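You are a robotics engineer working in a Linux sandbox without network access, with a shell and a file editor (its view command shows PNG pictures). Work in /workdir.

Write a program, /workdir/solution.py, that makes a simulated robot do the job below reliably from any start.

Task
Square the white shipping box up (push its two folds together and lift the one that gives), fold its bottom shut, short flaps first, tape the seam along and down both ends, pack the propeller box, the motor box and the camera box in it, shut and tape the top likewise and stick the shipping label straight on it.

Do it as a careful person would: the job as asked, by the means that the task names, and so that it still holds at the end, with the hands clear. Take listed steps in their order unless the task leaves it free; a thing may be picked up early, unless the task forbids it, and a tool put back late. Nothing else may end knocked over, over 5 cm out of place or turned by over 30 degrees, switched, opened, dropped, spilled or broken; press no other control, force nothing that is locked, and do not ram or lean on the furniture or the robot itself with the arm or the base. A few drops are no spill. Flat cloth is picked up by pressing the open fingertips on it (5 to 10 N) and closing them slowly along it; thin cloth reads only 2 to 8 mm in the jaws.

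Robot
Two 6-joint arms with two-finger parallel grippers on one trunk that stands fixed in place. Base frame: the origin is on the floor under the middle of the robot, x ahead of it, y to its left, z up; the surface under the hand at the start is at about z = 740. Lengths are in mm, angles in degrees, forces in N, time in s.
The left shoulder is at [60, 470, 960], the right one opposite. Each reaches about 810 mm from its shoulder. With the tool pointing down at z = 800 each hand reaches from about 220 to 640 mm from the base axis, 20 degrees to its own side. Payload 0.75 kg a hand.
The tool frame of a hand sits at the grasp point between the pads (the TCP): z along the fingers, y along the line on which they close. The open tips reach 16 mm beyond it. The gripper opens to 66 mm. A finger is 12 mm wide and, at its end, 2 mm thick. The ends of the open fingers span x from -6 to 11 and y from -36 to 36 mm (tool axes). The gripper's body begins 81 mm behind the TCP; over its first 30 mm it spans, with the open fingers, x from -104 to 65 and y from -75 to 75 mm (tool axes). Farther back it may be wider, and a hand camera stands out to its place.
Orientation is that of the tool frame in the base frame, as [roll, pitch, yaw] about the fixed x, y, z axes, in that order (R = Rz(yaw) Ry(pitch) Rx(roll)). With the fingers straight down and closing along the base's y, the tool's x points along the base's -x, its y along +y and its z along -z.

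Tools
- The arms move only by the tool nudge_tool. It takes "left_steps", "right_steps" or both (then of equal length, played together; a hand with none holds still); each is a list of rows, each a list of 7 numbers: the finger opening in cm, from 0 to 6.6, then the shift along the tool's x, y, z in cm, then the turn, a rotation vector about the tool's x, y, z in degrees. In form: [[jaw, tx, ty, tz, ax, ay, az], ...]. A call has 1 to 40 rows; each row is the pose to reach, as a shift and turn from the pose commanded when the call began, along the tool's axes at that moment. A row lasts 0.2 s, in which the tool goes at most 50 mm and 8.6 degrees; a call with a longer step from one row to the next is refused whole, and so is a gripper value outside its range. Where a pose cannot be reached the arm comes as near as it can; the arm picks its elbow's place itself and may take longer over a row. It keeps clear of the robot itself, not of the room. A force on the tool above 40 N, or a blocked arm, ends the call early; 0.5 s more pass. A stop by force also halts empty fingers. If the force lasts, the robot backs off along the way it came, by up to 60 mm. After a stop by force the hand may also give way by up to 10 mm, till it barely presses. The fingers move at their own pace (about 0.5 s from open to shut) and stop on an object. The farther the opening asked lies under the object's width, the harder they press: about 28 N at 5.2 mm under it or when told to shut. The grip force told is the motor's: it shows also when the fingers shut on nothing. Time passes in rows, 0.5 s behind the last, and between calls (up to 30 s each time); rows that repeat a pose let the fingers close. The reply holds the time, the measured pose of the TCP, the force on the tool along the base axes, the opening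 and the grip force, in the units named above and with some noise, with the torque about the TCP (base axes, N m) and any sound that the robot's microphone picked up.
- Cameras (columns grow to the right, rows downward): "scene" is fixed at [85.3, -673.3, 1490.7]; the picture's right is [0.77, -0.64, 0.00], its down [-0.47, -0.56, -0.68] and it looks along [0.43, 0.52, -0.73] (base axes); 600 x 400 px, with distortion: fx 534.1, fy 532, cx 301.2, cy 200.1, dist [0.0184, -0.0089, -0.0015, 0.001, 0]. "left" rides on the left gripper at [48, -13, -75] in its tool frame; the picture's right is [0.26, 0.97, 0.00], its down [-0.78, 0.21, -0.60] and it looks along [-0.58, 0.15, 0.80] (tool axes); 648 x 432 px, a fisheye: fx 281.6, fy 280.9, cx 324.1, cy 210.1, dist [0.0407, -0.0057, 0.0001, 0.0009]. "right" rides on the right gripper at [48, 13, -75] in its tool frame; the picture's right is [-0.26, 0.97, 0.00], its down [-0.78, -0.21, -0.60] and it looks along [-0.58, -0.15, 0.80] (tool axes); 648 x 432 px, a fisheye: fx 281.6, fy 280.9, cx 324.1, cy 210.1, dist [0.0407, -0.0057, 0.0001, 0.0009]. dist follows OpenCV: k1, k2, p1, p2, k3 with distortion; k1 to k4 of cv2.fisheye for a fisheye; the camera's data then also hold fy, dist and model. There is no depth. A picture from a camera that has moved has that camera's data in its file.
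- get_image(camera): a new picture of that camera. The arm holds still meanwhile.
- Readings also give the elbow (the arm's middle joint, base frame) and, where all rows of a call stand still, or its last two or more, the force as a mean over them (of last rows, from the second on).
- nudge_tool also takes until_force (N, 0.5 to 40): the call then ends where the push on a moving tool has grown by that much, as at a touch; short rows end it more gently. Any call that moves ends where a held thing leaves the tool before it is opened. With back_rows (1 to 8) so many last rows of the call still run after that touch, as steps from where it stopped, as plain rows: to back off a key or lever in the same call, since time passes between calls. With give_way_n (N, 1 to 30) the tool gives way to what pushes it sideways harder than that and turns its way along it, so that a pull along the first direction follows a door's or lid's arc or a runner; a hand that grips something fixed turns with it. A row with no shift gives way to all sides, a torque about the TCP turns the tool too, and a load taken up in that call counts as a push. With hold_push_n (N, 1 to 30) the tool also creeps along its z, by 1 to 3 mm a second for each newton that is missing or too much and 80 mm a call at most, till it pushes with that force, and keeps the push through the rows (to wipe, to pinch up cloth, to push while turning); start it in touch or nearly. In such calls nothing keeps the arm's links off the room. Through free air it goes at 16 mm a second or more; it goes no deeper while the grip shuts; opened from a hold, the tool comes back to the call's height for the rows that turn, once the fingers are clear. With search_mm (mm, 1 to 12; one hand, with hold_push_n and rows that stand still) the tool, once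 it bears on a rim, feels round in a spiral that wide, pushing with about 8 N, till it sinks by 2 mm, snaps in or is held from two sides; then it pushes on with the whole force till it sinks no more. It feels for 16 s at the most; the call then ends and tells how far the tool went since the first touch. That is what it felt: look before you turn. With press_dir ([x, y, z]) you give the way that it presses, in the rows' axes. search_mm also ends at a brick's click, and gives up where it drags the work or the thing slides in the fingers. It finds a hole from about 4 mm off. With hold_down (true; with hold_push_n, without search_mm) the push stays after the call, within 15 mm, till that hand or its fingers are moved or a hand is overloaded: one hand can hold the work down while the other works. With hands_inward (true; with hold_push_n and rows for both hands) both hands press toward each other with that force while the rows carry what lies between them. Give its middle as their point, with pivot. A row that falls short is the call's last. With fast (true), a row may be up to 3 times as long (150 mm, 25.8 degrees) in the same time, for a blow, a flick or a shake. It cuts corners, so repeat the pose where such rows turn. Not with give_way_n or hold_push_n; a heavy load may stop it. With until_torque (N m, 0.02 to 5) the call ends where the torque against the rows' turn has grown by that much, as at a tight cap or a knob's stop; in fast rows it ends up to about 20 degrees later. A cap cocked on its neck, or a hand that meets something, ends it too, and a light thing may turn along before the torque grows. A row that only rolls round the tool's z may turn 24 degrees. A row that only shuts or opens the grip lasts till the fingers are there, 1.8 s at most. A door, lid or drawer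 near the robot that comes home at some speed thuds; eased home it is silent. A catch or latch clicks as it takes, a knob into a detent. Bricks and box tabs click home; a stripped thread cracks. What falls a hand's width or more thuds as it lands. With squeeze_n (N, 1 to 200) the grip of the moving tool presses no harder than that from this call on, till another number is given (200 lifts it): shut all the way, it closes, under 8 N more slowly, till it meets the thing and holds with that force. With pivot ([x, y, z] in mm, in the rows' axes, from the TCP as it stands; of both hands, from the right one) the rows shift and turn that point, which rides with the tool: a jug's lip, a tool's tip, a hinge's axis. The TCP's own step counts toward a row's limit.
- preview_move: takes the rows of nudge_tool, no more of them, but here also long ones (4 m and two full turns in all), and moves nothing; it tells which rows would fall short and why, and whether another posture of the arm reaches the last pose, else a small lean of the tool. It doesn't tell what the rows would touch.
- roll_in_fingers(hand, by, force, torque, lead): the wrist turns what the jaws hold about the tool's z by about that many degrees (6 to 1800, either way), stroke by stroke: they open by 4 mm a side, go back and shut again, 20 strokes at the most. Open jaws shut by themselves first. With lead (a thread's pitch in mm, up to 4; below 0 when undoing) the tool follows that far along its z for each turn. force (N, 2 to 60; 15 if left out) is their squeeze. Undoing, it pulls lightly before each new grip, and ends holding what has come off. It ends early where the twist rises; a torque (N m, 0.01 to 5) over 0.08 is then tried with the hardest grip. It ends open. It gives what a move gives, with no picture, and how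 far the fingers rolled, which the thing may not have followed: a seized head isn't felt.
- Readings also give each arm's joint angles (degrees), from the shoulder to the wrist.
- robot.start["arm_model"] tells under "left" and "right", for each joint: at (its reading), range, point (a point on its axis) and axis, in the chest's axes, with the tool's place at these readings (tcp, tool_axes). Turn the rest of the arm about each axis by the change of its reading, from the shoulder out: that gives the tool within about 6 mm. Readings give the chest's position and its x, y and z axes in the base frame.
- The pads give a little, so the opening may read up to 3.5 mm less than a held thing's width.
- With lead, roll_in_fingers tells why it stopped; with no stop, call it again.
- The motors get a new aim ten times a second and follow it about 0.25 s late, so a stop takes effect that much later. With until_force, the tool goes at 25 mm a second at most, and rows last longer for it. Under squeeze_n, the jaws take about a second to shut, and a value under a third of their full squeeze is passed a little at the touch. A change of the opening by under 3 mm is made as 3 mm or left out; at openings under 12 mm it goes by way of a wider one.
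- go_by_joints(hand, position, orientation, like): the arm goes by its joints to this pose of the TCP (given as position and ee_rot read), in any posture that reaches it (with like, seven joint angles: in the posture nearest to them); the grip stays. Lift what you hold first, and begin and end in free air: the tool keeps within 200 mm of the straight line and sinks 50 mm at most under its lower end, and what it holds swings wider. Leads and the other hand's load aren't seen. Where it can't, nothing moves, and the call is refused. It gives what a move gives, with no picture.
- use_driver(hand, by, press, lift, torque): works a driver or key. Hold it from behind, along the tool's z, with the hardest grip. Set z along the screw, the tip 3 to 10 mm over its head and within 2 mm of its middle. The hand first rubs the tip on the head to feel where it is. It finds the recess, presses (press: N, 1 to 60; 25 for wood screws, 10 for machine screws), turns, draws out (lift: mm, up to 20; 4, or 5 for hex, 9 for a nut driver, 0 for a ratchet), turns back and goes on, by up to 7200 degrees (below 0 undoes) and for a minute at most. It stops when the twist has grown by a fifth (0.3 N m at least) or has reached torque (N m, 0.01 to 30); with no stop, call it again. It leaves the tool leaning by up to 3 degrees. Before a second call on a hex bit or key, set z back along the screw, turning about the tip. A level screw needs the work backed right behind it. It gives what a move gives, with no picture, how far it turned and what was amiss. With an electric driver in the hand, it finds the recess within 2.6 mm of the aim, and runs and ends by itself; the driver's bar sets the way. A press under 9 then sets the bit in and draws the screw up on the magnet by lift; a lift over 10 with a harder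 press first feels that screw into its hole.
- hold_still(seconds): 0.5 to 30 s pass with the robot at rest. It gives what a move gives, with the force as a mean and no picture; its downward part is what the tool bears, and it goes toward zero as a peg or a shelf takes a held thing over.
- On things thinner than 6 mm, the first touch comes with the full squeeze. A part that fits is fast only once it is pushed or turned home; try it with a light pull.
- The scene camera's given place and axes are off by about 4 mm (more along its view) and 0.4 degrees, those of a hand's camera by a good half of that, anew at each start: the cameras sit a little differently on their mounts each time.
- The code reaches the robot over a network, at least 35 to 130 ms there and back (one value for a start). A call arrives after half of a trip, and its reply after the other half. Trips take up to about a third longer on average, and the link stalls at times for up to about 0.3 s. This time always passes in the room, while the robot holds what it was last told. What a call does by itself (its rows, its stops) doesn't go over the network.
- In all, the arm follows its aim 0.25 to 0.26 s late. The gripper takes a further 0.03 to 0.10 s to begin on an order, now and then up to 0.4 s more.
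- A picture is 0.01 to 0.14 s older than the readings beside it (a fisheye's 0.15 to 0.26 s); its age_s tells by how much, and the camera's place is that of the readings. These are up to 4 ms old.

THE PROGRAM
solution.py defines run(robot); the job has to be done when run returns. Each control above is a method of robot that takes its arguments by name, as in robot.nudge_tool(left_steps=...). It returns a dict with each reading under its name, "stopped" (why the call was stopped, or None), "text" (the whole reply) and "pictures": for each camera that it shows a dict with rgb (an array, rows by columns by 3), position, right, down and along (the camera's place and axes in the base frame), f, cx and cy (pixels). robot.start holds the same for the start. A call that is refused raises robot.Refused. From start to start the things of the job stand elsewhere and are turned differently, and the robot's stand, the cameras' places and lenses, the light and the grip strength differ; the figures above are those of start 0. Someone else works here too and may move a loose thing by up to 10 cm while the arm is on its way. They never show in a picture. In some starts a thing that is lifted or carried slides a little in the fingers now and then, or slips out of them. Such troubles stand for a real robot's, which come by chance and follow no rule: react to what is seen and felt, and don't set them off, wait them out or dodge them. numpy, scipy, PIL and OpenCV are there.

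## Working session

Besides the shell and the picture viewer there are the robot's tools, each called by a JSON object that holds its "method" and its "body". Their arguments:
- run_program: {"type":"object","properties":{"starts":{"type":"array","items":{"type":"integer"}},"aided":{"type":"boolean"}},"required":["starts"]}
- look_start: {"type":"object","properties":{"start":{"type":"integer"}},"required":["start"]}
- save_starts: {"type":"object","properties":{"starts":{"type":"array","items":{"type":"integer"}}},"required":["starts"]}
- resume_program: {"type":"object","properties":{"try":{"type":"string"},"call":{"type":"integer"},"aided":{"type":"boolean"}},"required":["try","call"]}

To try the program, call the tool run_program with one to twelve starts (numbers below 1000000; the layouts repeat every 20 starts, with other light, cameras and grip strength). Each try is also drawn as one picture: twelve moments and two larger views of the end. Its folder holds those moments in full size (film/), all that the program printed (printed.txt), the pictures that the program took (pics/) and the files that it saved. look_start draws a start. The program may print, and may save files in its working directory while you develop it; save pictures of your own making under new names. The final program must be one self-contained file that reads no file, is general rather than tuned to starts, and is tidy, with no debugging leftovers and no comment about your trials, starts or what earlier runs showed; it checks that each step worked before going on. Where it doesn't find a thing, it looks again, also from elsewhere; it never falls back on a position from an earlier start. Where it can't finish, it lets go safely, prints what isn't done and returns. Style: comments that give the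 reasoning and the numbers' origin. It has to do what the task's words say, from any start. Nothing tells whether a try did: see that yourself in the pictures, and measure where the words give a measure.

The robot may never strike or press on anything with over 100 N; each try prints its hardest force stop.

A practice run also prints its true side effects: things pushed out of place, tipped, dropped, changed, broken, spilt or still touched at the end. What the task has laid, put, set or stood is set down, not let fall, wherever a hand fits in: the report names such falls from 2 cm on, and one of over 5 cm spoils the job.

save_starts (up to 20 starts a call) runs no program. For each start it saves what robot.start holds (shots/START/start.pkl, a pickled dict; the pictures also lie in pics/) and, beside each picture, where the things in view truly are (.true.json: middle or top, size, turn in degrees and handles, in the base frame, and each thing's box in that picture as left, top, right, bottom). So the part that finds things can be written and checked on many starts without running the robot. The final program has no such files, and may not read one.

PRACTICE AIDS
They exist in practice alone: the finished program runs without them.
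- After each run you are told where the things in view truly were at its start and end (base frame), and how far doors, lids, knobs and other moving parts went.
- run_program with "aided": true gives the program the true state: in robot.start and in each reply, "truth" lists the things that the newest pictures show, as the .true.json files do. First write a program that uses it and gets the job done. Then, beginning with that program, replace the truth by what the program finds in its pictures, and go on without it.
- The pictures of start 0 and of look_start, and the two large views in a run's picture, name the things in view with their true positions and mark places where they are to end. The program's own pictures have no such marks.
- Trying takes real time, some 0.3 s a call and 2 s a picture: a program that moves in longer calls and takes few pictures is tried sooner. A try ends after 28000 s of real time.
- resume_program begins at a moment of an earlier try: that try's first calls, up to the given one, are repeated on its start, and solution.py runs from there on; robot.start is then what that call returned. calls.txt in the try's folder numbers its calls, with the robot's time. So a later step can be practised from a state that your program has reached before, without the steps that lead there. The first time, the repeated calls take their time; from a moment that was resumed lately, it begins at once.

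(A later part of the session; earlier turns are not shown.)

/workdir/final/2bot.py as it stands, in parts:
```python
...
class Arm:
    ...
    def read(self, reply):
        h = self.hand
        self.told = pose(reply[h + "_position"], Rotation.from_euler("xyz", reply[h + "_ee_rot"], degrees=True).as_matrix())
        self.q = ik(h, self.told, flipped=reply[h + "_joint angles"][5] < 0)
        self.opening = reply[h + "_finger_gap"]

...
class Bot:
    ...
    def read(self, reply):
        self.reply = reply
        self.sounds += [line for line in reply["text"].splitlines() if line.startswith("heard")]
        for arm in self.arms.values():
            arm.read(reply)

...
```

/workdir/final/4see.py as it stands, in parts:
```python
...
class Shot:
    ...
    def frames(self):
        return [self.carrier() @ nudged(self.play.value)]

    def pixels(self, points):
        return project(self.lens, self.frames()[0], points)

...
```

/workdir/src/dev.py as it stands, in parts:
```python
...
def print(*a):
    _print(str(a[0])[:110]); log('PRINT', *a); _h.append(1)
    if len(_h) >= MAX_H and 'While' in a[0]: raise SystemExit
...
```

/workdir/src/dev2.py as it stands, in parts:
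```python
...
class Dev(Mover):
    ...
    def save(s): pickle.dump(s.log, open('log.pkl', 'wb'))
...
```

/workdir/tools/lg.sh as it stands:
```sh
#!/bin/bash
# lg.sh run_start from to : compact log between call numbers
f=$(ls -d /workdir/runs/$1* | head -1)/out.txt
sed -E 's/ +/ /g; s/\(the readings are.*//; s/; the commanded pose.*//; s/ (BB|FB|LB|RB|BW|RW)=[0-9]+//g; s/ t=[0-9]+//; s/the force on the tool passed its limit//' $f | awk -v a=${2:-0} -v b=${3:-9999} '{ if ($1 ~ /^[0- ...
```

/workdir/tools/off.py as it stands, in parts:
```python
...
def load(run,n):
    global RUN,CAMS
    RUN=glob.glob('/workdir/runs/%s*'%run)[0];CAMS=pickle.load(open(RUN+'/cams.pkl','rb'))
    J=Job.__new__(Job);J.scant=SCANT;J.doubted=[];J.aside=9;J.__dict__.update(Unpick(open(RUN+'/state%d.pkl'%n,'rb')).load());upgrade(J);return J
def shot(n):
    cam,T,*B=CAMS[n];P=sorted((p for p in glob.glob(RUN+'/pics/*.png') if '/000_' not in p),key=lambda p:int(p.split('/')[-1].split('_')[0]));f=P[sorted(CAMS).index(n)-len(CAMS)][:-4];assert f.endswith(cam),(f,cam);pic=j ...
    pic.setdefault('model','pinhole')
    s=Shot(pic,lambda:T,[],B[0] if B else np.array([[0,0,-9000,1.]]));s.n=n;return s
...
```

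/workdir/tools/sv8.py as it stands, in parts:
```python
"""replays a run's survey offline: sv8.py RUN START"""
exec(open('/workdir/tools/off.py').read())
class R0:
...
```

{"method": "run_program", "body": {"starts": [100,101,102,103,104,105], "aided": true}}

```text
start 100: the program ran to its end; ended at 1305 s after 745 calls; force stops 0; side effects: none; picture: runs/163_start100/film.png
truly, at the start (base frame, mm): white shipping box middle [444.0, -165.0, 742.0], turned -98.0 degrees; propeller box middle [374.0, 52.0, 755.0], turned -94.0 degrees; white shipping box inside top [400.0, -158.0, 818.0], turned -98.0 degrees; motor box middle [264.0, 161.0, 760.0], turned 46.0 degrees; camera box middle [236.0, -9.0, 757.0], turned -100.0 degrees; shipping label middle [492.0, 113.0, 815.0], turned -78.0 degrees; white shipping box front bottom flap middle [357.0, -152.0, 742.0], turned to 0.0 degrees (shut 90.0, open 0.0); white shipping box left bottom flap middle [366.0, -117.0, 748.0], turned to 0.0 degrees (shut 90.0, open 0.0); white shipping box back bottom flap middle [334.0, -300.0, 751.0], turned to 0.0 degrees (shut 90.0, open 0.0); white shipping box left wall middle [450.0, -130.0, 748.0], turned to 2.0 degrees (shut 90.0, open 0.0); white shipping box back wall middle [422.0, -313.0, 751.0], turned to 178.0 degrees (shut 90.0, open 0.0); label feeder middle [518.0, 119.0, 777.0], turned -78.0 degrees; white shipping box front top flap middle [532.0, -178.0, 742.0], turned to 0.0 degrees (shut 90.0, open 0.0); white shipping box left top flap middle [534.0, -143.0, 748.0], turned to 0.0 degrees (shut 90.0, open 0.0); white shipping box back top flap middle [510.0, -326.0, 751.0], turned to 0.0 degrees (shut 90.0, open 0.0); leaflet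 middle [680.0, -192.0, 873.0], turned -100.0 degrees
truly, at the end (base frame, mm): white shipping box middle [333.0, -162.0, 792.0], turned 138.0 degrees; shipping label middle [406.0, -80.0, 845.0], turned -131.0 degrees; nose camera middle [232.0, 480.0, 750.0], turned -90.0 degrees; green clip-in battery middle [330.0, 447.0, 754.0], turned -90.0 degrees; blue tape gun middle [425.0, -531.0, 769.0], turned 6.0 degrees; purple flight controller middle [230.0, 550.0, 745.0], turned -90.0 degrees; top plate middle [333.0, 540.0, 747.0], turned -90.0 degrees; red trainer propeller middle [481.0, 500.0, 750.0], turned 0.0 degrees; white shipping box front top flap middle [358.0, -134.0, 843.0], turned to 90.2 degrees (shut 90.0, open 0.0); speed controller deck middle [275.0, 660.0, 752.0], turned -90.0 degrees; white shipping box left top flap middle [435.0, -154.0, 839.0], turned to 90.0 degrees (shut 90.0, open 0.0)
truly, parts that move: white shipping box front bottom flap turns from 90 (shut) to 0 (open) degrees: 0 at the start, -1.5 to 90.5 on the way, 90 at the end; white shipping box left bottom flap turns from 90 (shut) to 0 (open) degrees: 0 at the start, -0.7 to 152.5 on the way, 89.7 at the end; white shipping box back bottom flap turns from 90 (shut) to 0 (open) degrees: 0 at the start, -1.5 to 90.5 on the way, 90 at the end; white shipping box left wall turns from 90 (shut) to 0 (open) degrees: 2 at the start, 2 to 131.9 on the way, 87.4 at the end; white shipping box back wall turns from 90 (shut) to 0 (open) degrees: 178 at the start, 48.1 to 178 on the way, 92.6 at the end; white shipping box front top flap turns from 90 (shut) to 0 (open) degrees: 0 at the start, -66.6 to 90.3 on the way, 90.2 at the end; white shipping box left top flap turns from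 90 (shut) to 0 (open) degrees: 0 at the start, -1 to 152.8 on the way, 90 at the end; white shipping box back top flap turns from 90 (shut) to 0 (open) degrees: 0 at the start, -65.6 to 90.3 on the way, 90.2 at the end
The box is packed, taped and labelled.

start 101: the program ran to its end; ended at 1349 s after 796 calls; force stops 0; side effects: none; picture: runs/163_start101/film.png
truly, at the start (base frame, mm): white shipping box middle [346.0, -149.0, 742.0], turned -60.0 degrees; propeller box middle [339.0, 127.0, 755.0], turned -83.0 degrees; white shipping box inside top [307.0, -171.0, 818.0], turned -60.0 degrees; motor box middle [257.0, 23.0, 760.0], turned 11.0 degrees; camera box middle [233.0, 169.0, 757.0], turned -111.0 degrees; shipping label middle [504.0, 105.0, 815.0], turned -96.0 degrees; white shipping box back wall middle [420.0, -280.0, 751.0], turned to 178.0 degrees (shut 90.0, open 0.0); white shipping box right wall middle [438.0, -311.0, 744.0], turned to 2.0 degrees (shut 90.0, open 0.0); white shipping box right top flap middle [511.0, -269.0, 744.0], turned to -0.0 degrees (shut 90.0, open 0.0); white shipping box back top flap middle [497.0, -236.0, 751.0], turned to 0.0 degrees (shut 90.0, open 0.0); white shipping box back bottom flap middle [343.0, -324.0, 751.0], turned to 0.0 degrees (shut 90.0, open 0.0); blue tape gun middle [388.0, -489.0, 769.0], turned 13.0 degrees; label feeder middle [530.0, 102.0, 777.0], turned -96.0 degrees; leaflet middle [733.0, -315.0, 873.0], turned -90.0 degrees; white shipping box front top flap middle [424.0, -106.0, 742.0], turned to 0.0 degrees (shut 90.0, open 0.0); white shipping box front bottom flap middle [269.0, -193.0, 742.0], turned to 0.0 degrees (shut 90.0, open 0.0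)
truly, at the end (base frame, mm): white shipping box middle [329.0, -155.0, 793.0], turned 129.0 degrees; shipping label middle [416.0, -86.0, 845.0], turned -141.0 degrees; green clip-in battery middle [330.0, 447.0, 754.0], turned -90.0 degrees; blue tape gun middle [387.0, -486.0, 769.0], turned 13.0 degrees; nose camera middle [232.0, 480.0, 750.0], turned -90.0 degrees; purple flight controller middle [230.0, 550.0, 745.0], turned -90.0 degrees; top plate middle [333.0, 540.0, 747.0], turned -90.0 degrees; red trainer propeller middle [481.0, 500.0, 750.0], turned 0.0 degrees; white shipping box left top flap middle [434.0, -163.0, 839.0], turned to 89.8 degrees (shut 90.0, open 0.0); white shipping box front top flap middle [359.0, -131.0, 843.0], turned to 90.1 degrees (shut 90.0, open 0.0); speed controller deck middle [275.0, 660.0, 752.0], turned -90.0 degrees; white shipping box left wall middle [458.0, -193.0, 792.0], turned to 88.7 degrees (shut 90.0, open 0.0)
truly, parts that move: white shipping box back wall turns from 90 (shut) to 0 (open) degrees: 178 at the start, 49 to 178 on the way, 91.3 at the end; white shipping box right wall turns from 90 (shut) to 0 (open) degrees: 2 at the start, 2 to 131 on the way, 88.7 at the end; white shipping box right top flap turns from 90 (shut) to 0 (open) degrees: -0 at the start, -0.5 to 152.1 on the way, 89.8 at the end; white shipping box back top flap turns from 90 (shut) to 0 (open) degrees: 0 at the start, -64.4 to 90.3 on the way, 90.1 at the end; white shipping box back bottom flap turns from 90 (shut) to 0 (open) degrees: 0 at the start, -1.8 to 90.5 on the way, 90 at the end; white shipping box front top flap turns from 90 (shut) to 0 (open) degrees: 0 at the start, -66.4 to 90.3 on the way, 90.1 at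 the end; white shipping box front bottom flap turns from 90 (shut) to 0 (open) degrees: 0 at the start, -1.3 to 90.5 on the way, 89.9 at the end; white shipping box left top flap turns from 90 (shut) to 0 (open) degrees: 0 at the start, -0.3 to 151.4 on the way, 89.8 at the end
While trying to open the flat box: the motor box seems to have been moved.
The box is packed, taped and labelled.

start 102: the program ran to its end; ended at 1538 s after 858 calls; force stops 0; side effects: none; picture: runs/163_start102/film.png
truly, at the start (base frame, mm): white shipping box middle [327.0, -126.0, 742.0], turned -94.0 degrees; propeller box middle [381.0, 82.0, 755.0], turned -83.0 degrees; white shipping box inside top [283.0, -123.0, 818.0], turned -94.0 degrees; motor box middle [258.0, 96.0, 760.0], turned -87.0 degrees; camera box middle [317.0, 213.0, 757.0], turned -154.0 degrees; shipping label middle [489.0, 138.0, 815.0], turned -85.0 degrees; white shipping box left wall middle [330.0, -91.0, 748.0], turned to 2.0 degrees (shut 90.0, open 0.0); white shipping box left top flap middle [415.0, -97.0, 748.0], turned to 0.0 degrees (shut 90.0, open 0.0); label feeder middle [515.0, 140.0, 777.0], turned -85.0 degrees; white shipping box left bottom flap middle [245.0, -85.0, 748.0], turned to 0.0 degrees (shut 90.0, open 0.0); white shipping box front top flap middle [416.0, -132.0, 742.0], turned to 0.0 degrees (shut 90.0, open 0.0); white shipping box front bottom flap middle [239.0, -120.0, 742.0], turned to 0.0 degrees (shut 90.0, open 0.0); white shipping box back wall middle [317.0, -276.0, 751.0], turned to 178.0 degrees (shut 90.0, open 0.0); white shipping box back top flap middle [406.0, -282.0, 751.0], turned to 0.0 degrees (shut 90.0, open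 0.0); white shipping box back bottom flap middle [228.0, -270.0, 751.0], turned to 0.0 degrees (shut 90.0, open 0.0); white shipping box right wall middle [315.0, -311.0, 744.0], turned to 2.0 degrees (shut 90.0, open 0.0)
truly, at the end (base frame, mm): white shipping box middle [291.0, -185.0, 792.0], turned 130.0 degrees; shipping label middle [375.0, -112.0, 845.0], turned -137.0 degrees; blue tape gun middle [352.0, -556.0, 769.0], turned 16.0 degrees; green clip-in battery middle [330.0, 497.0, 754.0], turned -90.0 degrees; nose camera middle [231.0, 530.0, 750.0], turned -90.0 degrees; white shipping box left top flap middle [393.0, -190.0, 839.0], turned to 90.3 degrees (shut 90.0, open 0.0); white shipping box front top flap middle [320.0, -160.0, 843.0], turned to 90.2 degrees (shut 90.0, open 0.0); top plate middle [333.0, 590.0, 747.0], turned -90.0 degrees; white shipping box left wall middle [419.0, -218.0, 792.0], turned to 87.4 degrees (shut 90.0, open 0.0); red trainer propeller middle [481.0, 550.0, 750.0], turned 0.0 degrees; white shipping box back top flap middle [374.0, -105.0, 843.0], turned to 90.2 degrees (shut 90.0, open 0.0)
truly, parts that move: white shipping box left wall turns from 90 (shut) to 0 (open) degrees: 2 at the start, 2 to 129.9 on the way, 87.4 at the end; white shipping box left top flap turns from 90 (shut) to 0 (open) degrees: 0 at the start, -0.3 to 153.3 on the way, 90.3 at the end; white shipping box left bottom flap turns from 90 (shut) to 0 (open) degrees: 0 at the start, -0.6 to 154.1 on the way, 89.7 at the end; white shipping box front top flap turns from 90 (shut) to 0 (open) degrees: 0 at the start, -65.5 to 90.4 on the way, 90.2 at the end; white shipping box front bottom flap turns from 90 (shut) to 0 (open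) degrees: 0 at the start, 0 to 90.5 on the way, 90 at the end; white shipping box back wall turns from 90 (shut) to 0 (open) degrees: 178 at the start, 50.1 to 178 on the way, 92.6 at the end; white shipping box back top flap turns from 90 (shut) to 0 (open) degrees: 0 at the start, -65.1 to 90.3 on the way, 90.2 at the end; white shipping box back bottom flap turns from 90 (shut) to 0 (open) degrees: 0 at the start, -1 to 90.5 on the way, 90 at the end
While trying to stand the box bottom up: no room to stand the box up.
While trying to pack the camera box: the camera box seems to have been moved.
The box is packed, taped and labelled.

start 103: the program ran to its end; ended at 1509 s after 853 calls; force stops 0; side effects: none; picture: runs/163_start103/film.png
truly, at the start (base frame, mm): white shipping box middle [305.0, -140.0, 742.0], turned -87.0 degrees; propeller box middle [365.0, 80.0, 755.0], turned -74.0 degrees; white shipping box inside top [261.0, -143.0, 818.0], turned -87.0 degrees; motor box middle [236.0, 113.0, 760.0], turned 98.0 degrees; camera box middle [264.0, 274.0, 757.0], turned 118.0 degrees; shipping label middle [487.0, 36.0, 815.0], turned -115.0 degrees; white shipping box front top flap middle [394.0, -135.0, 742.0], turned to 0.0 degrees (shut 90.0, open 0.0); white shipping box left top flap middle [388.0, -100.0, 748.0], turned to 0.0 degrees (shut 90.0, open 0.0); white shipping box left wall middle [303.0, -105.0, 748.0], turned to 2.0 degrees (shut 90.0, open 0.0); white shipping box back top flap middle [403.0, -285.0, 751.0], turned to 0.0 degrees (shut 90.0, open 0.0); white shipping box back wall middle [314.0, -290.0, 751.0], turned to 178.0 degrees (shut 90.0, open 0.0); white shipping box right top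 flap middle [401.0, -320.0, 744.0], turned to -0.0 degrees (shut 90.0, open 0.0); white shipping box right wall middle [316.0, -325.0, 744.0], turned to 2.0 degrees (shut 90.0, open 0.0); white shipping box left bottom flap middle [218.0, -111.0, 748.0], turned to 0.0 degrees (shut 90.0, open 0.0); white shipping box front bottom flap middle [216.0, -146.0, 742.0], turned to 0.0 degrees (shut 90.0, open 0.0); label feeder middle [511.0, 25.0, 777.0], turned -115.0 degrees
truly, at the end (base frame, mm): white shipping box middle [316.0, -167.0, 793.0], turned 135.0 degrees; shipping label middle [391.0, -87.0, 845.0], turned -135.0 degrees; green clip-in battery middle [330.0, 497.0, 754.0], turned -90.0 degrees; nose camera middle [232.0, 530.0, 750.0], turned -90.0 degrees; blue tape gun middle [437.0, -498.0, 769.0], turned 2.0 degrees; purple flight controller middle [230.0, 600.0, 745.0], turned -90.0 degrees; top plate middle [333.0, 590.0, 747.0], turned -90.0 degrees; white shipping box front top flap middle [343.0, -140.0, 843.0], turned to 90.1 degrees (shut 90.0, open 0.0); red trainer propeller middle [481.0, 550.0, 750.0], turned 0.0 degrees; white shipping box left top flap middle [420.0, -163.0, 839.0], turned to 89.9 degrees (shut 90.0, open 0.0); white shipping box left wall middle [448.0, -189.0, 792.0], turned to 88.1 degrees (shut 90.0, open 0.0)
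truly, parts that move: white shipping box front top flap turns from 90 (shut) to 0 (open) degrees: 0 at the start, -66.8 to 90.3 on the way, 90.1 at the end; white shipping box left top flap turns from 90 (shut) to 0 (open) degrees: 0 at the start, -1 to 152.7 on the way, 89.9 at the end; white shipping box left wall turns from 90 (shut) to 0 (open) degrees: 2 at the start, 2 to 131.2 on the way, 88.1 at the end; white shipping box back top flap turns from 90 (shut) to 0 (open) degrees: 0 at the start, -66 to 90.3 on the way, 90.2 at the end; white shipping box back wall turns from 90 (shut) to 0 (open) degrees: 178 at the start, 48.8 to 178 on the way, 91.9 at the end; white shipping box right top flap turns from 90 (shut) to 0 (open) degrees: -0 at the start, -1.1 to 154.4 on the way, 89.9 at the end; white shipping box right wall turns from 90 (shut) to 0 (open) degrees: 2 at the start, 2 to 131.2 on the way, 88.1 at the end; white shipping box left bottom flap turns from 90 (shut) to 0 (open) degrees: 0 at the start, -1 to 150.9 on the way, 89.7 at the end
While trying to open the flat box: the camera box has left the fingers.
While trying to pack the motor box: the motor box has left the fingers.
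While trying to stick the label on: the label seems to have been moved.
The box is packed, taped and labelled.

start 104: the program ran to its end; ended at 1489 s after 885 calls; force stops 0; side effects: none; picture: runs/163_start104/film.png
truly, at the start (base frame, mm): white shipping box middle [436.0, -221.0, 742.0], turned -79.0 degrees; propeller box middle [444.0, -9.0, 755.0], turned -91.0 degrees; white shipping box inside top [392.0, -229.0, 818.0], turned -79.0 degrees; motor box middle [323.0, -36.0, 760.0], turned -28.0 degrees; camera box middle [382.0, 144.0, 757.0], turned -2.0 degrees; shipping label middle [527.0, 33.0, 815.0], turned -80.0 degrees; white shipping box front bottom flap middle [349.0, -237.0, 742.0], turned to 0.0 degrees (shut 90.0, open 0.0); white shipping box back bottom flap middle [376.0, -385.0, 751.0], turned to 0.0 degrees (shut 90.0, open 0.0); white shipping box left bottom flap middle [346.0, -202.0, 748.0], turned to 0.0 degrees (shut 90.0, open 0.0); white shipping box back wall middle [464.0, -368.0, 751.0], turned to 178.0 degrees (shut 90.0, open 0.0); white shipping box left wall middle [429.0, -186.0, 748.0], turned to 2.0 degrees (shut 90.0, open 0.0); white shipping box right bottom flap middle [387.0, -418.0, 744.0], turned to -0.0 degrees (shut 90.0, open 0.0); label feeder middle [553.0, 38.0, 777.0], turned -80.0 degrees; white shipping box right wall middle [470.0, -403.0, 744.0], turned to 2.0 degrees (shut 90.0, open 0.0); white shipping box front top flap middle [523.0, -204.0, 742.0], turned to 0.0 degrees (shut 90.0, open 0.0); white shipping box left top flap middle [513.0, -171.0, 748.0], turned to 0.0 degrees (shut 90.0, open 0.0)
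truly, at the end (base frame, mm): white shipping box middle [318.0, -185.0, 793.0], turned 137.0 degrees; shipping label middle [394.0, -102.0, 845.0], turned -131.0 degrees; nose camera middle [332.0, 480.0, 750.0], turned -90.0 degrees; green clip-in battery middle [430.0, 447.0, 754.0], turned -90.0 degrees; purple flight controller middle [330.0, 550.0, 745.0], turned -90.0 degrees; white shipping box front top flap middle [344.0, -157.0, 843.0], turned to 90.2 degrees (shut 90.0, open 0.0); top plate middle [433.0, 540.0, 747.0], turned -90.0 degrees; white shipping box left top flap middle [421.0, -178.0, 839.0], turned to 89.9 degrees (shut 90.0, open 0.0); white shipping box left wall middle [450.0, -203.0, 792.0], turned to 87.9 degrees (shut 90.0, open 0.0); speed controller deck middle [375.0, 660.0, 752.0], turned -90.0 degrees; blue tape gun middle [558.0, -546.0, 769.0], turned -3.0 degrees
truly, parts that move: white shipping box front bottom flap turns from 90 (shut) to 0 (open) degrees: 0 at the start, -1.5 to 90.4 on the way, 90 at the end; white shipping box back bottom flap turns from 90 (shut) to 0 (open) degrees: 0 at the start, -1.5 to 90.4 on the way, 90 at the end; white shipping box left bottom flap turns from 90 (shut) to 0 (open) degrees: 0 at the start, -1.3 to 154.7 on the way, 89.7 at the end; white shipping box back wall turns from 90 (shut) to 0 (open) degrees: 178 at the start, 48.4 to 178 on the way, 92.1 at the end; white shipping box left wall turns from 90 (shut) to 0 (open) degrees: 2 at the start, 2 to 131.6 on the way, 87.9 at the end; white shipping box right bottom flap turns from 90 (shut) to 0 (open) degrees: -0 at the start, -0.4 to 156.8 on the way, 89.7 at the end; white shipping box right wall turns from 90 (shut) to 0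 (open) degrees: 2 at the start, 2 to 131.6 on the way, 87.9 at the end; white shipping box front top flap turns from 90 (shut) to 0 (open) degrees: 0 at the start, -67.5 to 90.3 on the way, 90.2 at the end
While trying to lay the tape gun ready: the tape gun has left the fingers.
While trying to lay the tape gun ready: the tape gun has left the fingers.
While trying to open the flat box: the propeller box has left the fingers.
The box is packed, taped and labelled.

start 105: the program ran to its end; ended at 1872 s after 1038 calls; force stops 0; side effects: parcel gun is still touched; picture: runs/163_start105/film.png
truly, at the start (base frame, mm): white shipping box middle [354.0, -49.0, 742.0], turned -104.0 degrees; propeller box middle [298.0, 381.0, 755.0], turned 26.0 degrees; white shipping box inside top [311.0, -38.0, 818.0], turned -104.0 degrees; motor box middle [392.0, 268.0, 760.0], turned -111.0 degrees; camera box middle [293.0, 171.0, 757.0], turned -177.0 degrees; shipping label middle [509.0, 236.0, 815.0], turned -55.0 degrees; label feeder middle [530.0, 250.0, 777.0], turned -55.0 degrees; white shipping box left bottom flap middle [280.0, 6.0, 748.0], turned to 0.0 degrees (shut 90.0, open 0.0); white shipping box front bottom flap middle [268.0, -27.0, 742.0], turned to 0.0 degrees (shut 90.0, open 0.0); white shipping box left wall middle [363.0, -15.0, 748.0], turned to 2.0 degrees (shut 90.0, open 0.0); green clip-in battery middle [330.0, 597.0, 754.0], turned -90.0 degrees; white shipping box back bottom flap middle [231.0, -172.0, 751.0], turned to 0.0 degrees (shut 90.0, open 0.0); white shipping box left top flap middle [445.0, -36.0, 748.0], turned to 0.0 degrees (shut 90.0, open 0.0); white shipping box front top flap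 middle [440.0, -71.0, 742.0], turned to 0.0 degrees (shut 90.0, open 0.0); white shipping box back wall middle [317.0, -194.0, 751.0], turned to 178.0 degrees (shut 90.0, open 0.0); white shipping box back top flap middle [403.0, -216.0, 751.0], turned to 0.0 degrees (shut 90.0, open 0.0)
truly, at the end (base frame, mm): white shipping box middle [333.0, -168.0, 792.0], turned 138.0 degrees; shipping label middle [405.0, -93.0, 845.0], turned -131.0 degrees; blue tape gun middle [318.0, -465.0, 808.0], turned -2.0 degrees; label feeder middle [530.0, 250.0, 777.0], turned -55.0 degrees; white shipping box front top flap middle [358.0, -140.0, 843.0], turned to 90.2 degrees (shut 90.0, open 0.0)
truly, parts that move: white shipping box left bottom flap turns from 90 (shut) to 0 (open) degrees: 0 at the start, -0.4 to 152.4 on the way, 89.7 at the end; white shipping box front bottom flap turns from 90 (shut) to 0 (open) degrees: 0 at the start, -1.5 to 90.5 on the way, 90 at the end; white shipping box left wall turns from 90 (shut) to 0 (open) degrees: 2 at the start, 2 to 130.9 on the way, 87.4 at the end; white shipping box back bottom flap turns from 90 (shut) to 0 (open) degrees: 0 at the start, -1.8 to 90.4 on the way, 90 at the end; white shipping box left top flap turns from 90 (shut) to 0 (open) degrees: 0 at the start, -0.3 to 153.8 on the way, 90.2 at the end; white shipping box front top flap turns from 90 (shut) to 0 (open) degrees: 0 at the start, -66 to 90.3 on the way, 90.2 at the end; white shipping box back wall turns from 90 (shut) to 0 (open) degrees: 178 at the start, 49.1 to 178 on the way, 92.6 at the end; white shipping box back top flap turns from 90 (shut) to 0 (open) degrees: 0 at the start, -61.5 to 90.3 on the way, 90.2 at the end
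While trying to pack the propeller box: the propeller box has left the fingers.
While trying to tape the top: the tape gun has left the fingers.
While trying to put the tape gun back: the tape gun seems to have been moved.
While trying to put the tape gun back: the tape gun is not in the fingers.
While trying to put the tape gun back: the tape gun is not in the fingers.
While trying to put the tape gun back: the tape gun is not in the fingers.
While trying to put the tape gun back: the tape gun is not in the fingers.
```

```bash
cd /workdir && W=170 tools/lg.sh 163_start105 | sed -n '/pack the propeller/,$p' | grep -v "share\| tape #" | cut -c1-170
```

```text
STEP 415 pack the propeller box cpu=68
 415 pick propel room 26 ()
 call 426 STOP stopped in row 7 (left hand): the held thing left the tool
PRINT While trying to pack the propeller box: the propeller box has left the fingers.
 435 look on bottom [357.9 -19.6 48.2 92.4] fl [ 3. 2. -29. -30.] met 0.76 | off [3.1 4.2 0.2] yaw 138.0 tilt 90 BT=-30 FT=-32 LW=87
 440 look propeller box [305.6 389.3 755. ] 26.6 met 0.91 | off [-1.4 4.3 0. ] yaw 26.0 tilt 0
STEP 440 pack the propeller box cpu=69
 440 pick propel room 25 ()
 449 hold propeller box [307.9 391. 751.8] 26.2 met 0.83 | off [ 1.9 6. -3.2] yaw 26.0 tilt 0 moved [ 4. 0. -4.5] [ 0. -0.3 0. ]
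 450 stow shippi room 24 ()
 451 hold propeller box [309. 390.7 826.1] 26.4 met 0.83 | off [ 3. 6.7 -3.9] yaw 26.0 tilt 0 moved [ 4.8 0. -5.4] [ 0. -0.4 0. ]
 467 look on bottom [357.6 -19.2 48.2 92.5] fl [ 1. 2. -30. -30.] met 0.74 | off [3. 4.4 0.2] yaw 138.0 tilt 90 BT=-30 FT=-32 LW=87
STEP 467 pack the motor box cpu=71
 467 pick motor room 2 ()
 pick room 2
 2 left q5 [391. 273. 777.] [-33. 19. 130. 27. 9. -44.]
 30 left things [391. 273. 817.] 35 [399. 276. 800.]
 480 stow shippi room 21 ()
 499 look on bottom [357.7 -19.3 48.2 92.5] fl [ 2. 2. -29. -30.] met 0.72 | off [3.1 4.3 0.2] yaw 138.0 tilt 90 BT=-30 FT=-32 LW=87
STEP 499 pack the camera box cpu=72
 499 pick camera room 52 ()
 508 stow shippi room 43 ()
 530 look on bottom [357.6 -19.6 48.2 92.5] fl [ 2. 2. -28. -30.] met 0.74 | off [2.9 4.1 0.2] yaw 138.0 tilt 90 BT=-30 FT=-32 LW=87
STEP 530 fold the top's short flaps cpu=74
 530 carry shippi room 22 ((0, 0),) [387. -99. 48. 92.5]
 550 look on bottom [386.3 -98.5 47.8 92.7] fl [ 1. 3. -29. -30.] met 0.79 | off [3.4 4.3 0.2] yaw 137.0 tilt 90 BT=-30 FT=-32 LW=87
 550 crease shippi room 20 ((2, 12),)
 call 559 STOP stopped in row 2 (right hand): the held thing left the tool
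 570 look on bottom [ 387.2 -101. 47.4 92.5] fl [ 86. 86. -28. -29.] met 0.80 | off [3.8 4.3 0.2] yaw 137.0 tilt 90 BT=-30 FT=-32 LT=90 LW=87 RT=89
STEP 570 fold the top's long flaps cpu=79
 570 fold shippi room 16 ((35, 35),)
 588 look on bottom [ 384.8 -101.6 48.1 92.8] fl [86. 86. 42. 45.] met 0.80 | off [4.3 4.9 0.2] yaw 138.0 tilt 90 BT=44 FT=46 LT=90 LW=87 RT=89
STEP 588 tape the top cpu=80
 588 pick tape g room 19 ()
 600 tape shippi room 19 (66, 25)
 612 hold tape gun [ 553.4 -249.5 921.3] 112.0 met 0.85 | off [ 4.4 8.5 -4.7] yaw 115.0 tilt 94 moved [-3.9 0. -3.5] [0. 4.5 0. ]
 heard 617:rip 619:rip, rip, rip 623:rip 627:rip, rip, rip, rip 628:rip 634:rip 636:rip, snap, rip 640:snap
 641 put tape g room 14 ()
 call 644 STOP stopped in row 9 (right hand): the held thing left the tool
PRINT While trying to tape the top: the tape gun has left the fingers.
 654 look on bottom [ 384.9 -103.7 48.3 92.5] fl [90. 90. 91. 91.] met 0.74 | off [3.3 4.9 0.2] yaw 138.0 tilt 90 BT=90 FT=90 LT=90 LW=87 RT=90
STEP 714 stick the label on cpu=99
 714 peel label room 29 ()
 723 stick shippi room 34 (0,)
 766 look on bottom [ 384.9 -103.6 48.6 92.7] fl [90. 90. 91. 91.] met 0.77 | off [3.8 4.6 0.2] yaw 138.0 tilt 90 BT=90 FT=90 LT=90 LW=87 RT=90
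STEP 766 put the tape gun back cpu=101
 766 pick tape g room 79 ()
PRINT While trying to put the tape gun back: the tape gun seems to have been moved.
 777 look on bottom [ 384.4 -103.4 48.5 92.7] fl [90. 90. 92. 92.] met 0.70 | off [3.2 4.9 0.2] yaw 138.0 tilt 90 BT=90 FT=90 LT=90 LW=87 RT=90
STEP 827 put the tape gun back cpu=115
 827 pick tape g room 79 ()
PRINT While trying to put the tape gun back: the tape gun is not in the fingers.
 844 look on bottom [ 384.3 -103.4 48.5 92.7] fl [90. 90. 92. 92.] met 0.68 | off [3.2 4.8 0.2] yaw 138.0 tilt 90 BT=90 FT=90 LT=90 LW=87 RT=90
STEP 894 put the tape gun back cpu=130
 894 pick tape g room 79 ()
PRINT While trying to put the tape gun back: the tape gun is not in the fingers.
 910 look on bottom [ 384.6 -103.3 48.6 92.6] fl [90. 90. 92. 92.] met 0.74 | off [3.4 5. 0.2] yaw 138.0 tilt 90 BT=90 FT=90 LT=90 LW=87 RT=90
STEP 960 put the tape gun back cpu=143
 960 pick tape g room 79 ()
PRINT While trying to put the tape gun back: the tape gun is not in the fingers.
 979 look on bottom [ 384.5 -103.4 48.6 92.6] fl [90. 90. 91. 92.] met 0.73 | off [3.3 4.9 0.2] yaw 138.0 tilt 90 BT=90 FT=90 LT=90 LW=87 RT=90
STEP 1029 put the tape gun back cpu=157
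 1029 pick tape g room 79 ()
PRINT While trying to put the tape gun back: the tape gun is not in the fingers.
END 1038 cpu=157
```

View /workdir/runs/163_start105/film.png

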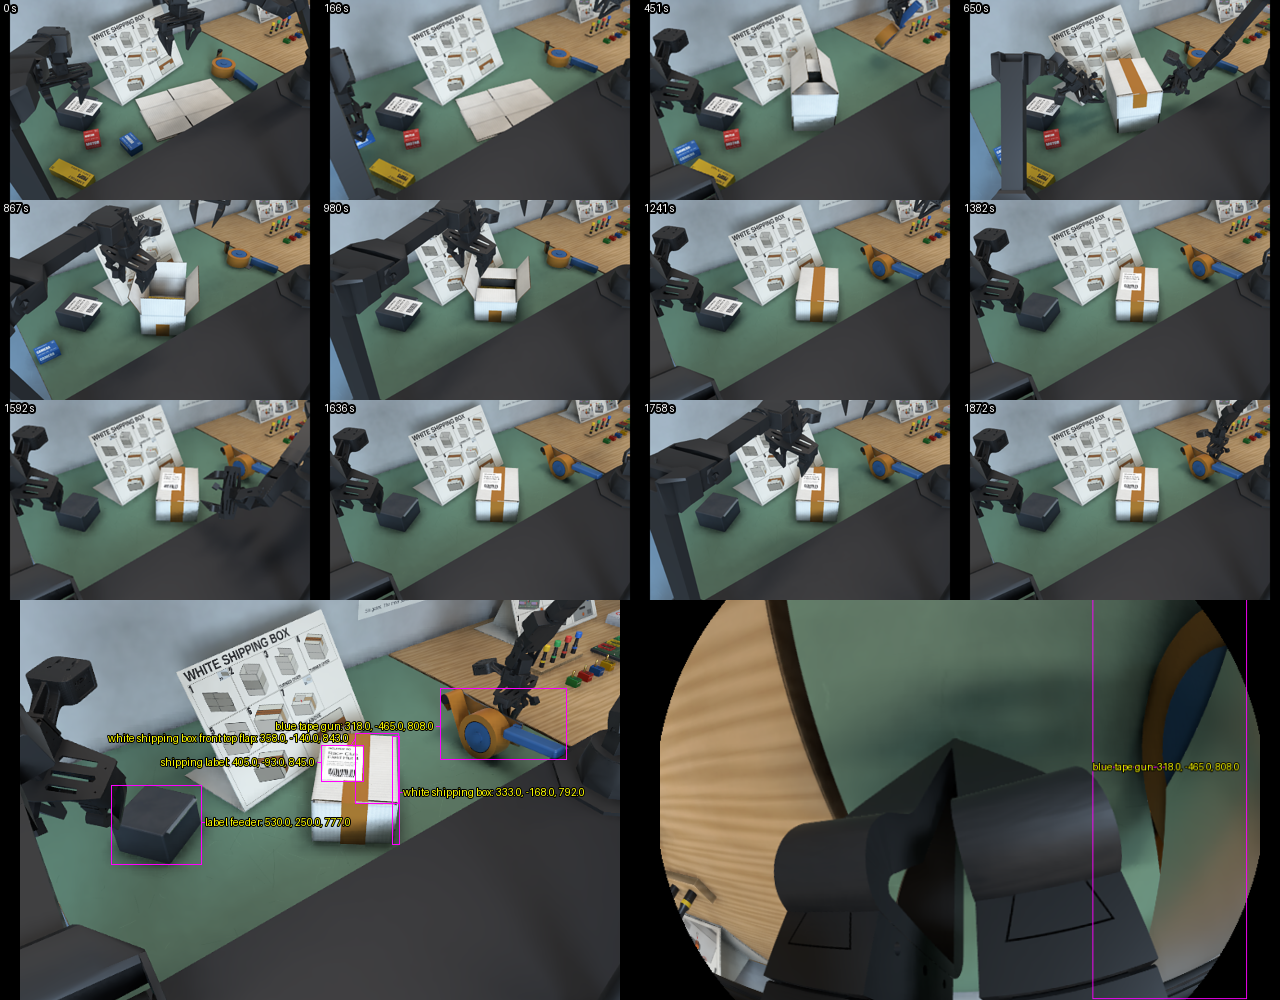

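```bash
cd /workdir && sed -n '/^class Thing/,/^class Box/p' final/5things.py | head -125; sed -n '/^class Gun/,/^class Label/p' final/5things.py; sed -n '/^def seek/,$p' final/4see.py
```

```text
class Thing:
    """A rigid thing, on the table (`where` holds x, y and its turn) or in a hand (`slip` is how it has slid there).

    `shapes` are its coloured solids, `own_blocks` the room that it takes, `levels` the heights and colours by which it is
    sought, within `region` and `turns`. After a fall it may rest in any of its `stances`.
    """

    mass, middle, tip, width, shaded, sunk = 0.05, np.zeros(3), np.zeros(3), 0.0, False, 0.0
    stance, stances, tilt = None, [], np.eye(3)

    def __init__(self, name):
        self.name, self.holder, self.in_hand, self.met, self.packed = name, None, None, 0.0, False
        # Jaws fix a thing along their own y; it slides across that and turns about it.
        self.where, self.slip = Unknown([60, 60, 30]), Unknown([6, 1.5, 6, 2, 8, 2])

    @property
    def unknowns(self):
        return [self.slip if self.holder else self.where]

    def frame(self):
        if self.holder:
            return self.holder.pose @ nudged(self.slip.value) @ self.in_hand
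        x, y, turn = self.where.value[:3]
        return pose([x, y, self.height], rz(turn) @ self.tilt)

    def frames(self):
        return [self.frame()] * len(self.shapes)

    def solids(self):
        return [(apply(T, corners), colour) for T, (corners, colour) in zip(self.frames(), self.shapes)]

    def blocks(self):
        return [(self.frame() @ T, half) for T, half in self.own_blocks]

    def own_balls(self):
        return fill(self.own_blocks)

    def ascent(self, grasp):
        """The poses through which it is lifted, relative to where it lies."""
        return [pose(height * Z) for height in (8, 40, 75)]

    def rest(self, stance):
        self.stance = stance

    def at(self, *where, stance=None):
        """A copy that stands elsewhere, for planning."""
        twin = copy.copy(self)
        twin.holder, twin.where = None, Unknown(self.where.spread, [*where, *self.where.value[len(where):]])
        if stance:
            twin.rest(stance)
        return twin

    def guesses(self):
        return [self.at()] + [self.at(stance=stance) for stance in self.stances if stance != self.stance]

    def become(self, twin):
        self.where.expect(twin.where.value)
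        self.rest(twin.stance)
        self.met = twin.met

    def taken_by(self, arm, in_hand):
        self.holder, self.in_hand, arm.held = arm, in_hand, self
        self.slip.expect(0)

    def set_free(self):
        T = self.frame()
        self.where.expect([*T[:2, 3], heading(T[:, 0])])
        self.holder.held = self.holder = None


class Ware(Thing):
    """One of the three small boxes.

    Its slot: x, y and turn in the shipping box, the roll that keeps the hand off the near flap, and how far from its
    middle it is held. The hand fits in only with its rail along the box, so the wares lie crosswise; and they keep to
    the middle, where the short flaps do not reach when they are creased.
    """

    region, turns = ((160, 700), (-250, 450)), np.arange(-90, 90, 5)

    def __init__(self, name, size, colour, slot):
        super().__init__(name)
        self.colour, self.slot = colour, slot
        a, b, c = size
        self.stances = [sides for sides in dict.fromkeys([size, (a, c, b), (b, c, a)]) if sides[2] < 2 * sides[0]]
        self.rest(size)

    def rest(self, stance):
        """A stance is the length, width and height that it then has."""
        self.stance, self.size, self.width, self.height = stance, vec(*stance), stance[1], TABLE + stance[2] / 2
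        self.shapes, self.own_blocks = [(cuboid(stance), self.colour)], [block([0, 0, 0], stance)]
        self.levels, self.own_balls = [(TABLE + stance[2] - 8, self.colour)], fill(self.own_blocks)


class Gun(Thing):
    """The tape gun: x from the handle to the head, z across the roll, away from the plate. Its tip is the roller's axis."""

    mass, middle, tip, width = 0.45, vec(22, -3, 0), vec(137.5, -52, 0), 21.0
    region, turns = ((160, 720), (-780, 200)), np.arange(0, 360, 4)
    roll, hub = (np.array([rz(a) @ [r, 0, z] for a in range(0, 360, 10) for z in zs]) + [35, 7, 0] for r, zs in ((54, (-24, 24)), (38, (24, 24.1))))
    handle = np.vstack([cuboid(size, [-89, -17, 0]) for size in ([127, 21, 26], [123, 11, 36])])
    plate = np.array([(x, y, z) for x, y in ((-42, -32), (-42, 24), (64, 25), (145, -46), (132, -55)) for z in (-29, -27)])
    own_blocks = [block([35, 7, 0], [108, 56, 56], rz(a)) for a in (0, 60, 120)] + [
        block([-89, -17, 0], [127, 22, 36]), block([113, -35, 0], [85, 28, 56], rz(-35)), block([-25, 0, -26], [50, 50, 6])]
    # For each side that it can rest on: its tilt, the height of its frame, and the levels.
    stances = {"plate": (np.eye(3), 29, [(50, ORANGE), (40, BLUE)]), "hub": (ry(-3.5) @ rx(180), 27, [(25, ORANGE), (30, BLUE)]),
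               "roller": (rx(90) @ rz(8), 48, [(70, ORANGE), (20, BLUE)]), "roll": (rx(-90) @ rz(-21), 48, [(65, ORANGE), (30, BLUE)])}

    def __init__(self):
        super().__init__("tape gun")
        self.rest("plate")

    def rest(self, stance):
        self.stance, (self.tilt, height, levels) = stance, self.stances[stance]
        self.height, self.levels = TABLE + height, [(TABLE + z, colour) for z, colour in levels]

    @property
    def shapes(self):
        """A hand that has its camera on the side of the head sees the hub, whose dark rim is the clearest outline."""
        if self.holder and self.in_hand[0, 0] > 0:
            return [(self.hub, BLUE)]
        return [(self.roll, ORANGE), (self.handle, BLUE)] + [(self.plate, WHITE)] * (self.stance == "hub")

    def raised(self, angle, back=0, up=0):
class Gun(Thing):
    """The tape gun: x from the handle to the head, z across the roll, away from the plate. Its tip is the roller's axis."""

    mass, middle, tip, width = 0.45, vec(22, -3, 0), vec(137.5, -52, 0), 21.0
    region, turns = ((160, 720), (-780, 200)), np.arange(0, 360, 4)
    roll, hub = (np.array([rz(a) @ [r, 0, z] for a in range(0, 360, 10) for z in zs]) + [35, 7, 0] for r, zs in ((54, (-24, 24)), (38, (24, 24.1))))
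    handle = np.vstack([cuboid(size, [-89, -17, 0]) for size in ([127, 21, 26], [123, 11, 36])])
    plate = np.array([(x, y, z) for x, y in ((-42, -32), (-42, 24), (64, 25), (145, -46), (132, -55)) for z in (-29, -27)])
    own_blocks = [block([35, 7, 0], [108, 56, 56], rz(a)) for a in (0, 60, 120)] + [
        block([-89, -17, 0], [127, 22, 36]), block([113, -35, 0], [85, 28, 56], rz(-35)), block([-25, 0, -26], [50, 50, 6])]
    # For each side that it can rest on: its tilt, the height of its frame, and the levels.
    stances = {"plate": (np.eye(3), 29, [(50, ORANGE), (40, BLUE)]), "hub": (ry(-3.5) @ rx(180), 27, [(25, ORANGE), (30, BLUE)]),
               "roller": (rx(90) @ rz(8), 48, [(70, ORANGE), (20, BLUE)]), "roll": (rx(-90) @ rz(-21), 48, [(65, ORANGE), (30, BLUE)])}

    def __init__(self):
        super().__init__("tape gun")
        self.rest("plate")

    def rest(self, stance):
        self.stance, (self.tilt, height, levels) = stance, self.stances[stance]
        self.height, self.levels = TABLE + height, [(TABLE + z, colour) for z, colour in levels]

    @property
    def shapes(self):
        """A hand that has its camera on the side of the head sees the hub, whose dark rim is the clearest outline."""
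        if self.holder and self.in_hand[0, 0] > 0:
            return [(self.hub, BLUE)]
        return [(self.roll, ORANGE), (self.handle, BLUE)] + [(self.plate, WHITE)] * (self.stance == "hub")

    def raised(self, angle, back=0, up=0):
        """Its pose relative to where it lies, when it is raised by the handle while the head stays on the table."""
        side = -1 if self.stance == "hub" else 1
        head = vec(149, 0, -28 * side)
        return pose(head + [-back, 0, up * side], ry(angle * side)) @ pose(-head)

    def ascent(self, grasp):
        """A weak grip lets the head sag unless it hangs by 40 degrees or more. That is harmless in the plain grasp."""
        if grasp[0, 0] < 0:
            return super().ascent(grasp)
        return [self.raised(*stage) for stage in ((3,), (16,), (29,), (42, 0, 1), (52, 35, 15), (62, 105, 40))]


class Label(Thing):
def seek(shots, thing, cell=4.0):
    """Copies of the thing, where its cross-sections have its colour in all shots and their surroundings have not.

    End for end a thing may look much the same, so each third of a full turn has its own copy.
    """
    turns, solids = thing.turns, thing.at(0, 0, 0).solids()
    rim = int(max(np.linalg.norm(corners[:, :2], axis=1).max() for corners, _ in solids) / cell) + 7
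    xs, ys = (np.arange(low - rim * cell, high + rim * cell, cell) for low, high in thing.region)
    scores = np.zeros((len(turns), len(xs), len(ys)), np.float32)
    for z, colour in thing.levels:
        grid = np.stack([*np.meshgrid(xs, ys, indexing="ij"), np.full(scores.shape[1:], z)], axis=2).reshape(-1, 3)
        votes, voters = np.full(scores.shape[1:], 0.1, np.float32), np.full(scores.shape[1:], 0.3, np.float32)
        for shot in shots:
            kind = shot.kind_at(shot.pixels(grid).reshape(len(xs), len(ys), 2))
            votes += (kind == colour) + (kind == (BROWN if colour == ORANGE else OTHER)) * max(thing.shaded, 0.6 * (colour in (BLUE, ORANGE)))
            voters += kind != UNSEEN
        # Closing fills in the lettering.
        cover, section = cv2.morphologyEx(votes / voters, cv2.MORPH_CLOSE, np.ones((7, 7), np.uint8)), []
        for corners in (corners for corners, c in solids if c == colour):
            height = corners[:, 2] - z
            section += [p for p, h in zip(corners, height) if abs(h) < 7]
            section += [a + (b - a) * ha / (ha - hb) for a, ha in zip(corners, height) for b, hb in zip(corners, height) if ha < 0 < hb]
        for k, turn in enumerate(turns):
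            ring = cv2.convexHull(np.round(16 * ((np.array(section) @ rz(turn).T)[:, 1::-1] / cell + rim)).astype(np.int32))
            body = cv2.fillConvexPoly(np.zeros((2 * rim + 1,) * 2, np.uint8), ring, 1, shift=4)
            around = cv2.dilate(body, np.ones((9, 9), np.uint8)) - body
            inner = body - cv2.erode(body, np.ones((13, 13), np.uint8))
            scores[k] += cv2.filter2D(cover ** 2, -1, inner / inner.sum() - around / around.sum())
    count = max(1, round(np.ptp(turns) / 120))
    for sector, score in zip(np.array_split(turns, count), np.array_split(scores[:, rim:-rim, rim:-rim], count)):
        k, i, j = np.unravel_index(score.argmax(), score.shape)
        yield thing.at(xs[i + rim], ys[j + rim], sector[k])


def blobs(shot, thing):
    """Sight lines (camera axes) to patches on the mat that have the thing's colour and about its size."""
    (corners, colour), T = thing.shapes[0], shot.frames()[0]
    patch = cv2.morphologyEx((shot.kind == colour).astype(np.uint8), cv2.MORPH_CLOSE, np.ones((5, 5), np.uint8))
    found = []
    for contour in cv2.findContours(patch, cv2.RETR_EXTERNAL, cv2.CHAIN_APPROX_SIMPLE)[0]:
        moments = cv2.moments(cv2.convexHull(contour))
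        if moments["m00"] < 100:
            continue
        px = vec(moments["m10"], moments["m01"]) / moments["m00"]
        sight = rays(shot.lens, T, px)[0]
        distance = (thing.height - T[2, 3]) / min(sight[2], -0.05)
        ring = contour[:, 0] - px
        around = shot.kind_at((px + ring * (1 + 5 / np.linalg.norm(ring + 1e-3, axis=1, keepdims=True)))[None])
        area = moments["m00"] * (distance / shot.lens["f"]) ** 2 / np.prod(np.ptp(corners, axis=0)[:2])
        if np.mean(around == MAT) > 0.6 and 0.5 < area < 2.5 and distance < 1100:
            found.append((sight @ T[:3, :3], T[:3, 3] + distance * sight))
    return found


def rough_fit(shots, goods, unknowns):
    """A first correction of the readings, which may be 8 degrees off, from the middles of the coloured boxes."""
    seen = {(shot, thing): blobs(shot, thing) for shot in shots for thing in goods}
    for thing in goods:
        spots = np.array([spot[:2] for shot in shots for _, spot in seen[shot, thing]]).reshape(-1, 2)
        spots = spots[(np.abs(spots - [400, 150]) < [300, 350]).all(axis=1)]
        if len(spots):
            support = np.exp(-np.linalg.norm(spots[:, None] - spots, axis=2) ** 2 / 60 ** 2).sum(axis=1)
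            thing.where.expect([*spots[support.argmax()], 0])
    for gate in (80, 50, 30, 20, 12):
        matches = {shot: {} for shot in shots}
        for (shot, thing), patches in seen.items():
            T, middle = shot.frames()[0], thing.frame()[:3, 3]
            axes = axes_zx(middle - T[:3, 3], T[:3, 0])
            for sight, _ in patches:
                offset = shot.lens["f"] * (T[:3, :3] @ sight) @ axes[:, :2]
                if np.linalg.norm(offset) < gate:
                    matches[shot][thing] = (np.zeros(2, int), np.array([middle, middle]), axes[:, :2].T, offset)
        adjust(matches, [thing.where for thing in goods] + unknowns, gate / 10)


def share(shots, points, colour, outward=None, unseen=0):
    """The share of the points that have this colour (or one of these) in some shot, among those that any shot shows.

    Points on a face with the normal `outward` count only in the shots that face it.
    """
    facing = [shot for shot in shots if outward is None or unit(shot.frames()[0][:3, 3] - points.mean(axis=0)) @ outward > 0.3]
    kinds = np.array([shot.kind_at(shot.pixels(points)[None])[0] for shot in facing] + [np.full(len(points), UNSEEN)])
    seen = (kinds != UNSEEN).any(axis=0).sum()
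    return np.isin(kinds, colour).any(axis=0).sum() / seen if seen else unseen
```

```bash
cd /workdir && cat > /tmp/a.py <<'E'
exec(open('/workdir/tools/off.py').read())
J=load('163_start105',714)
ns=[n for n in sorted(CAMS) if 664<=n<=713]
print([(n,CAMS[n][0][0]) for n in ns])
print(J.gun.where.value,J.gun.stance,J.gun.met,J.gun_home.where.value,J.mat[:,0].tolist())
import PIL.Image as I
ims=[]
for n in ns:
    s=shot(n); p=s.pixels(np.array([[318,-465,808.]]))[0]
    if np.isfinite(p).all() and 60<p[0]<s.rgb.shape[1]-60 and 50<p[1]<s.rgb.shape[0]-50 and np.linalg.norm(s.frames()[0][:3,3]-[318,-465,808])<600:
        im=np.pad(s.rgb,((130,130),(160,160),(0,0)))[int(p[1]):int(p[1])+260,int(p[0]):int(p[0])+320]
        ims.append(cv2.putText(np.ascontiguousarray(im),str(n),(3,14),0,0.5,(255,255,0)))
ims=ims[:8]; ims+=[ims[0]*0]*(-len(ims)%4)
I.fromarray(np.vstack([np.hstack(ims[k:k+4]) for k in range(0,len(ims),4)])).save('v/m.png')
E
rm -f v/m.png; python3 /tmp/a.py; sed -n '/^class Unknown/,/^$/p' final/1geo.py; sed -n '/^def adjust/,/^def seek/p' final/4see.py
```

```text
[(665, 'l'), (667, 'l'), (669, 'l'), (671, 'l'), (673, 'l'), (675, 'l'), (677, 'l'), (679, 'l'), (681, 'l'), (683, 'l'), (686, 'r'), (688, 'r'), (690, 'r'), (692, 'r'), (694, 'r'), (696, 'r'), (698, 'r'), (700, 'r'), (702, 'r'), (704, 's'), (707, 's'), (708, 'l'), (709, 'r'), (712, 's'), (713, 'l')]
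[ 418.4 -552.7   12. ] plate 0.8115942028985508 [ 394.8 -418.2  352.7] [[870.0, 460.0], [190.0, 460.0], [180.0, 280.0], [180.0, 140.0], [190.0, -620.0], [230.0, -630.0], [430.0, -630.0], [740.0, -620.0], [810.0, -600.0], [830.0, -590.0], [870.0, 340.0]]
class Unknown:
    """Numbers that the pictures have to tell, with what is expected of them beforehand and how surely."""

def adjust(matches, free, scatter):
    """One robust Gauss-Newton step on the `free` unknowns. `matches` holds what edge_matches gave for each shot."""
    ends = np.cumsum([len(u.value) for u in free])
    columns = {u: range(end - len(u.value), end) for u, end in zip(free, ends)}
    moves = {thing: twists(thing, columns, ends[-1]) for thing in {t for found in matches.values() for t in found}}
    J, offsets = [np.zeros((0, ends[-1]))], [np.zeros(0)]
    for shot, found in matches.items():
        eye, camera = shot.frames()[0][:3, 3], twists(shot, columns, ends[-1])
        for thing, match in found.items():
            solid, point, normal, offset = (a[np.isfinite(match[3])] for a in match)
            slope = normal * shot.lens["f"] / np.linalg.norm(point - eye, axis=1, keepdims=True)
            J.append(np.einsum("ni,nik->nk", np.hstack([slope, np.cross(point, slope)]), (moves[thing] - camera)[solid]))
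            offsets.append(offset)
    J, offsets = np.vstack(J), np.concatenate(offsets)
    firm = np.concatenate([u.spread for u in free]) ** -2.0
    pull = firm * np.concatenate([u.expected - u.value for u in free])
    step = np.zeros(ends[-1])
    for soft in scatter * vec(4, 2, 1.4, 1, 1):
        weight = 1 / (soft ** 2 + (offsets - J @ step) ** 2) / 3
        normal_matrix = J.T @ (weight[:, None] * J) + np.diag(firm)
        step = np.linalg.solve(normal_matrix, J.T @ (weight * offsets) + pull)
    doubt = np.sqrt(np.diag(np.linalg.inv(normal_matrix)))
    for u in free:
        u.value += step[columns[u]]
        u.doubt = doubt[columns[u]]


# How far (pixels) the edges are sought in each round of a fit.
NEAR, WIDE = (14, 10, 7, 5, 3, 3), (28, 20, 14, 10, 7, 5, 3, 3)


def fit(shots, things, others=(), also=(), reaches=NEAR):
    """Fits the things (and the unknowns in `also`) to the shots; each then has the share of its outline that was met."""
    free = [u for thing in things for u in thing.unknowns] + [shot.play for shot in shots] + list(also)
    for reach in reaches:
        matches = {shot: edge_matches(shot, things, others, reach) for shot in shots}
        adjust(matches, free, max(0.5, reach / 7))
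    for thing in things:
        offsets = np.concatenate([found[thing][3] for found in matches.values() if thing in found] + [np.full(10, np.nan)])
        thing.met = np.mean(np.abs(np.nan_to_num(offsets, nan=9)) < 1.5)


def seek(shots, thing, cell=4.0):
```

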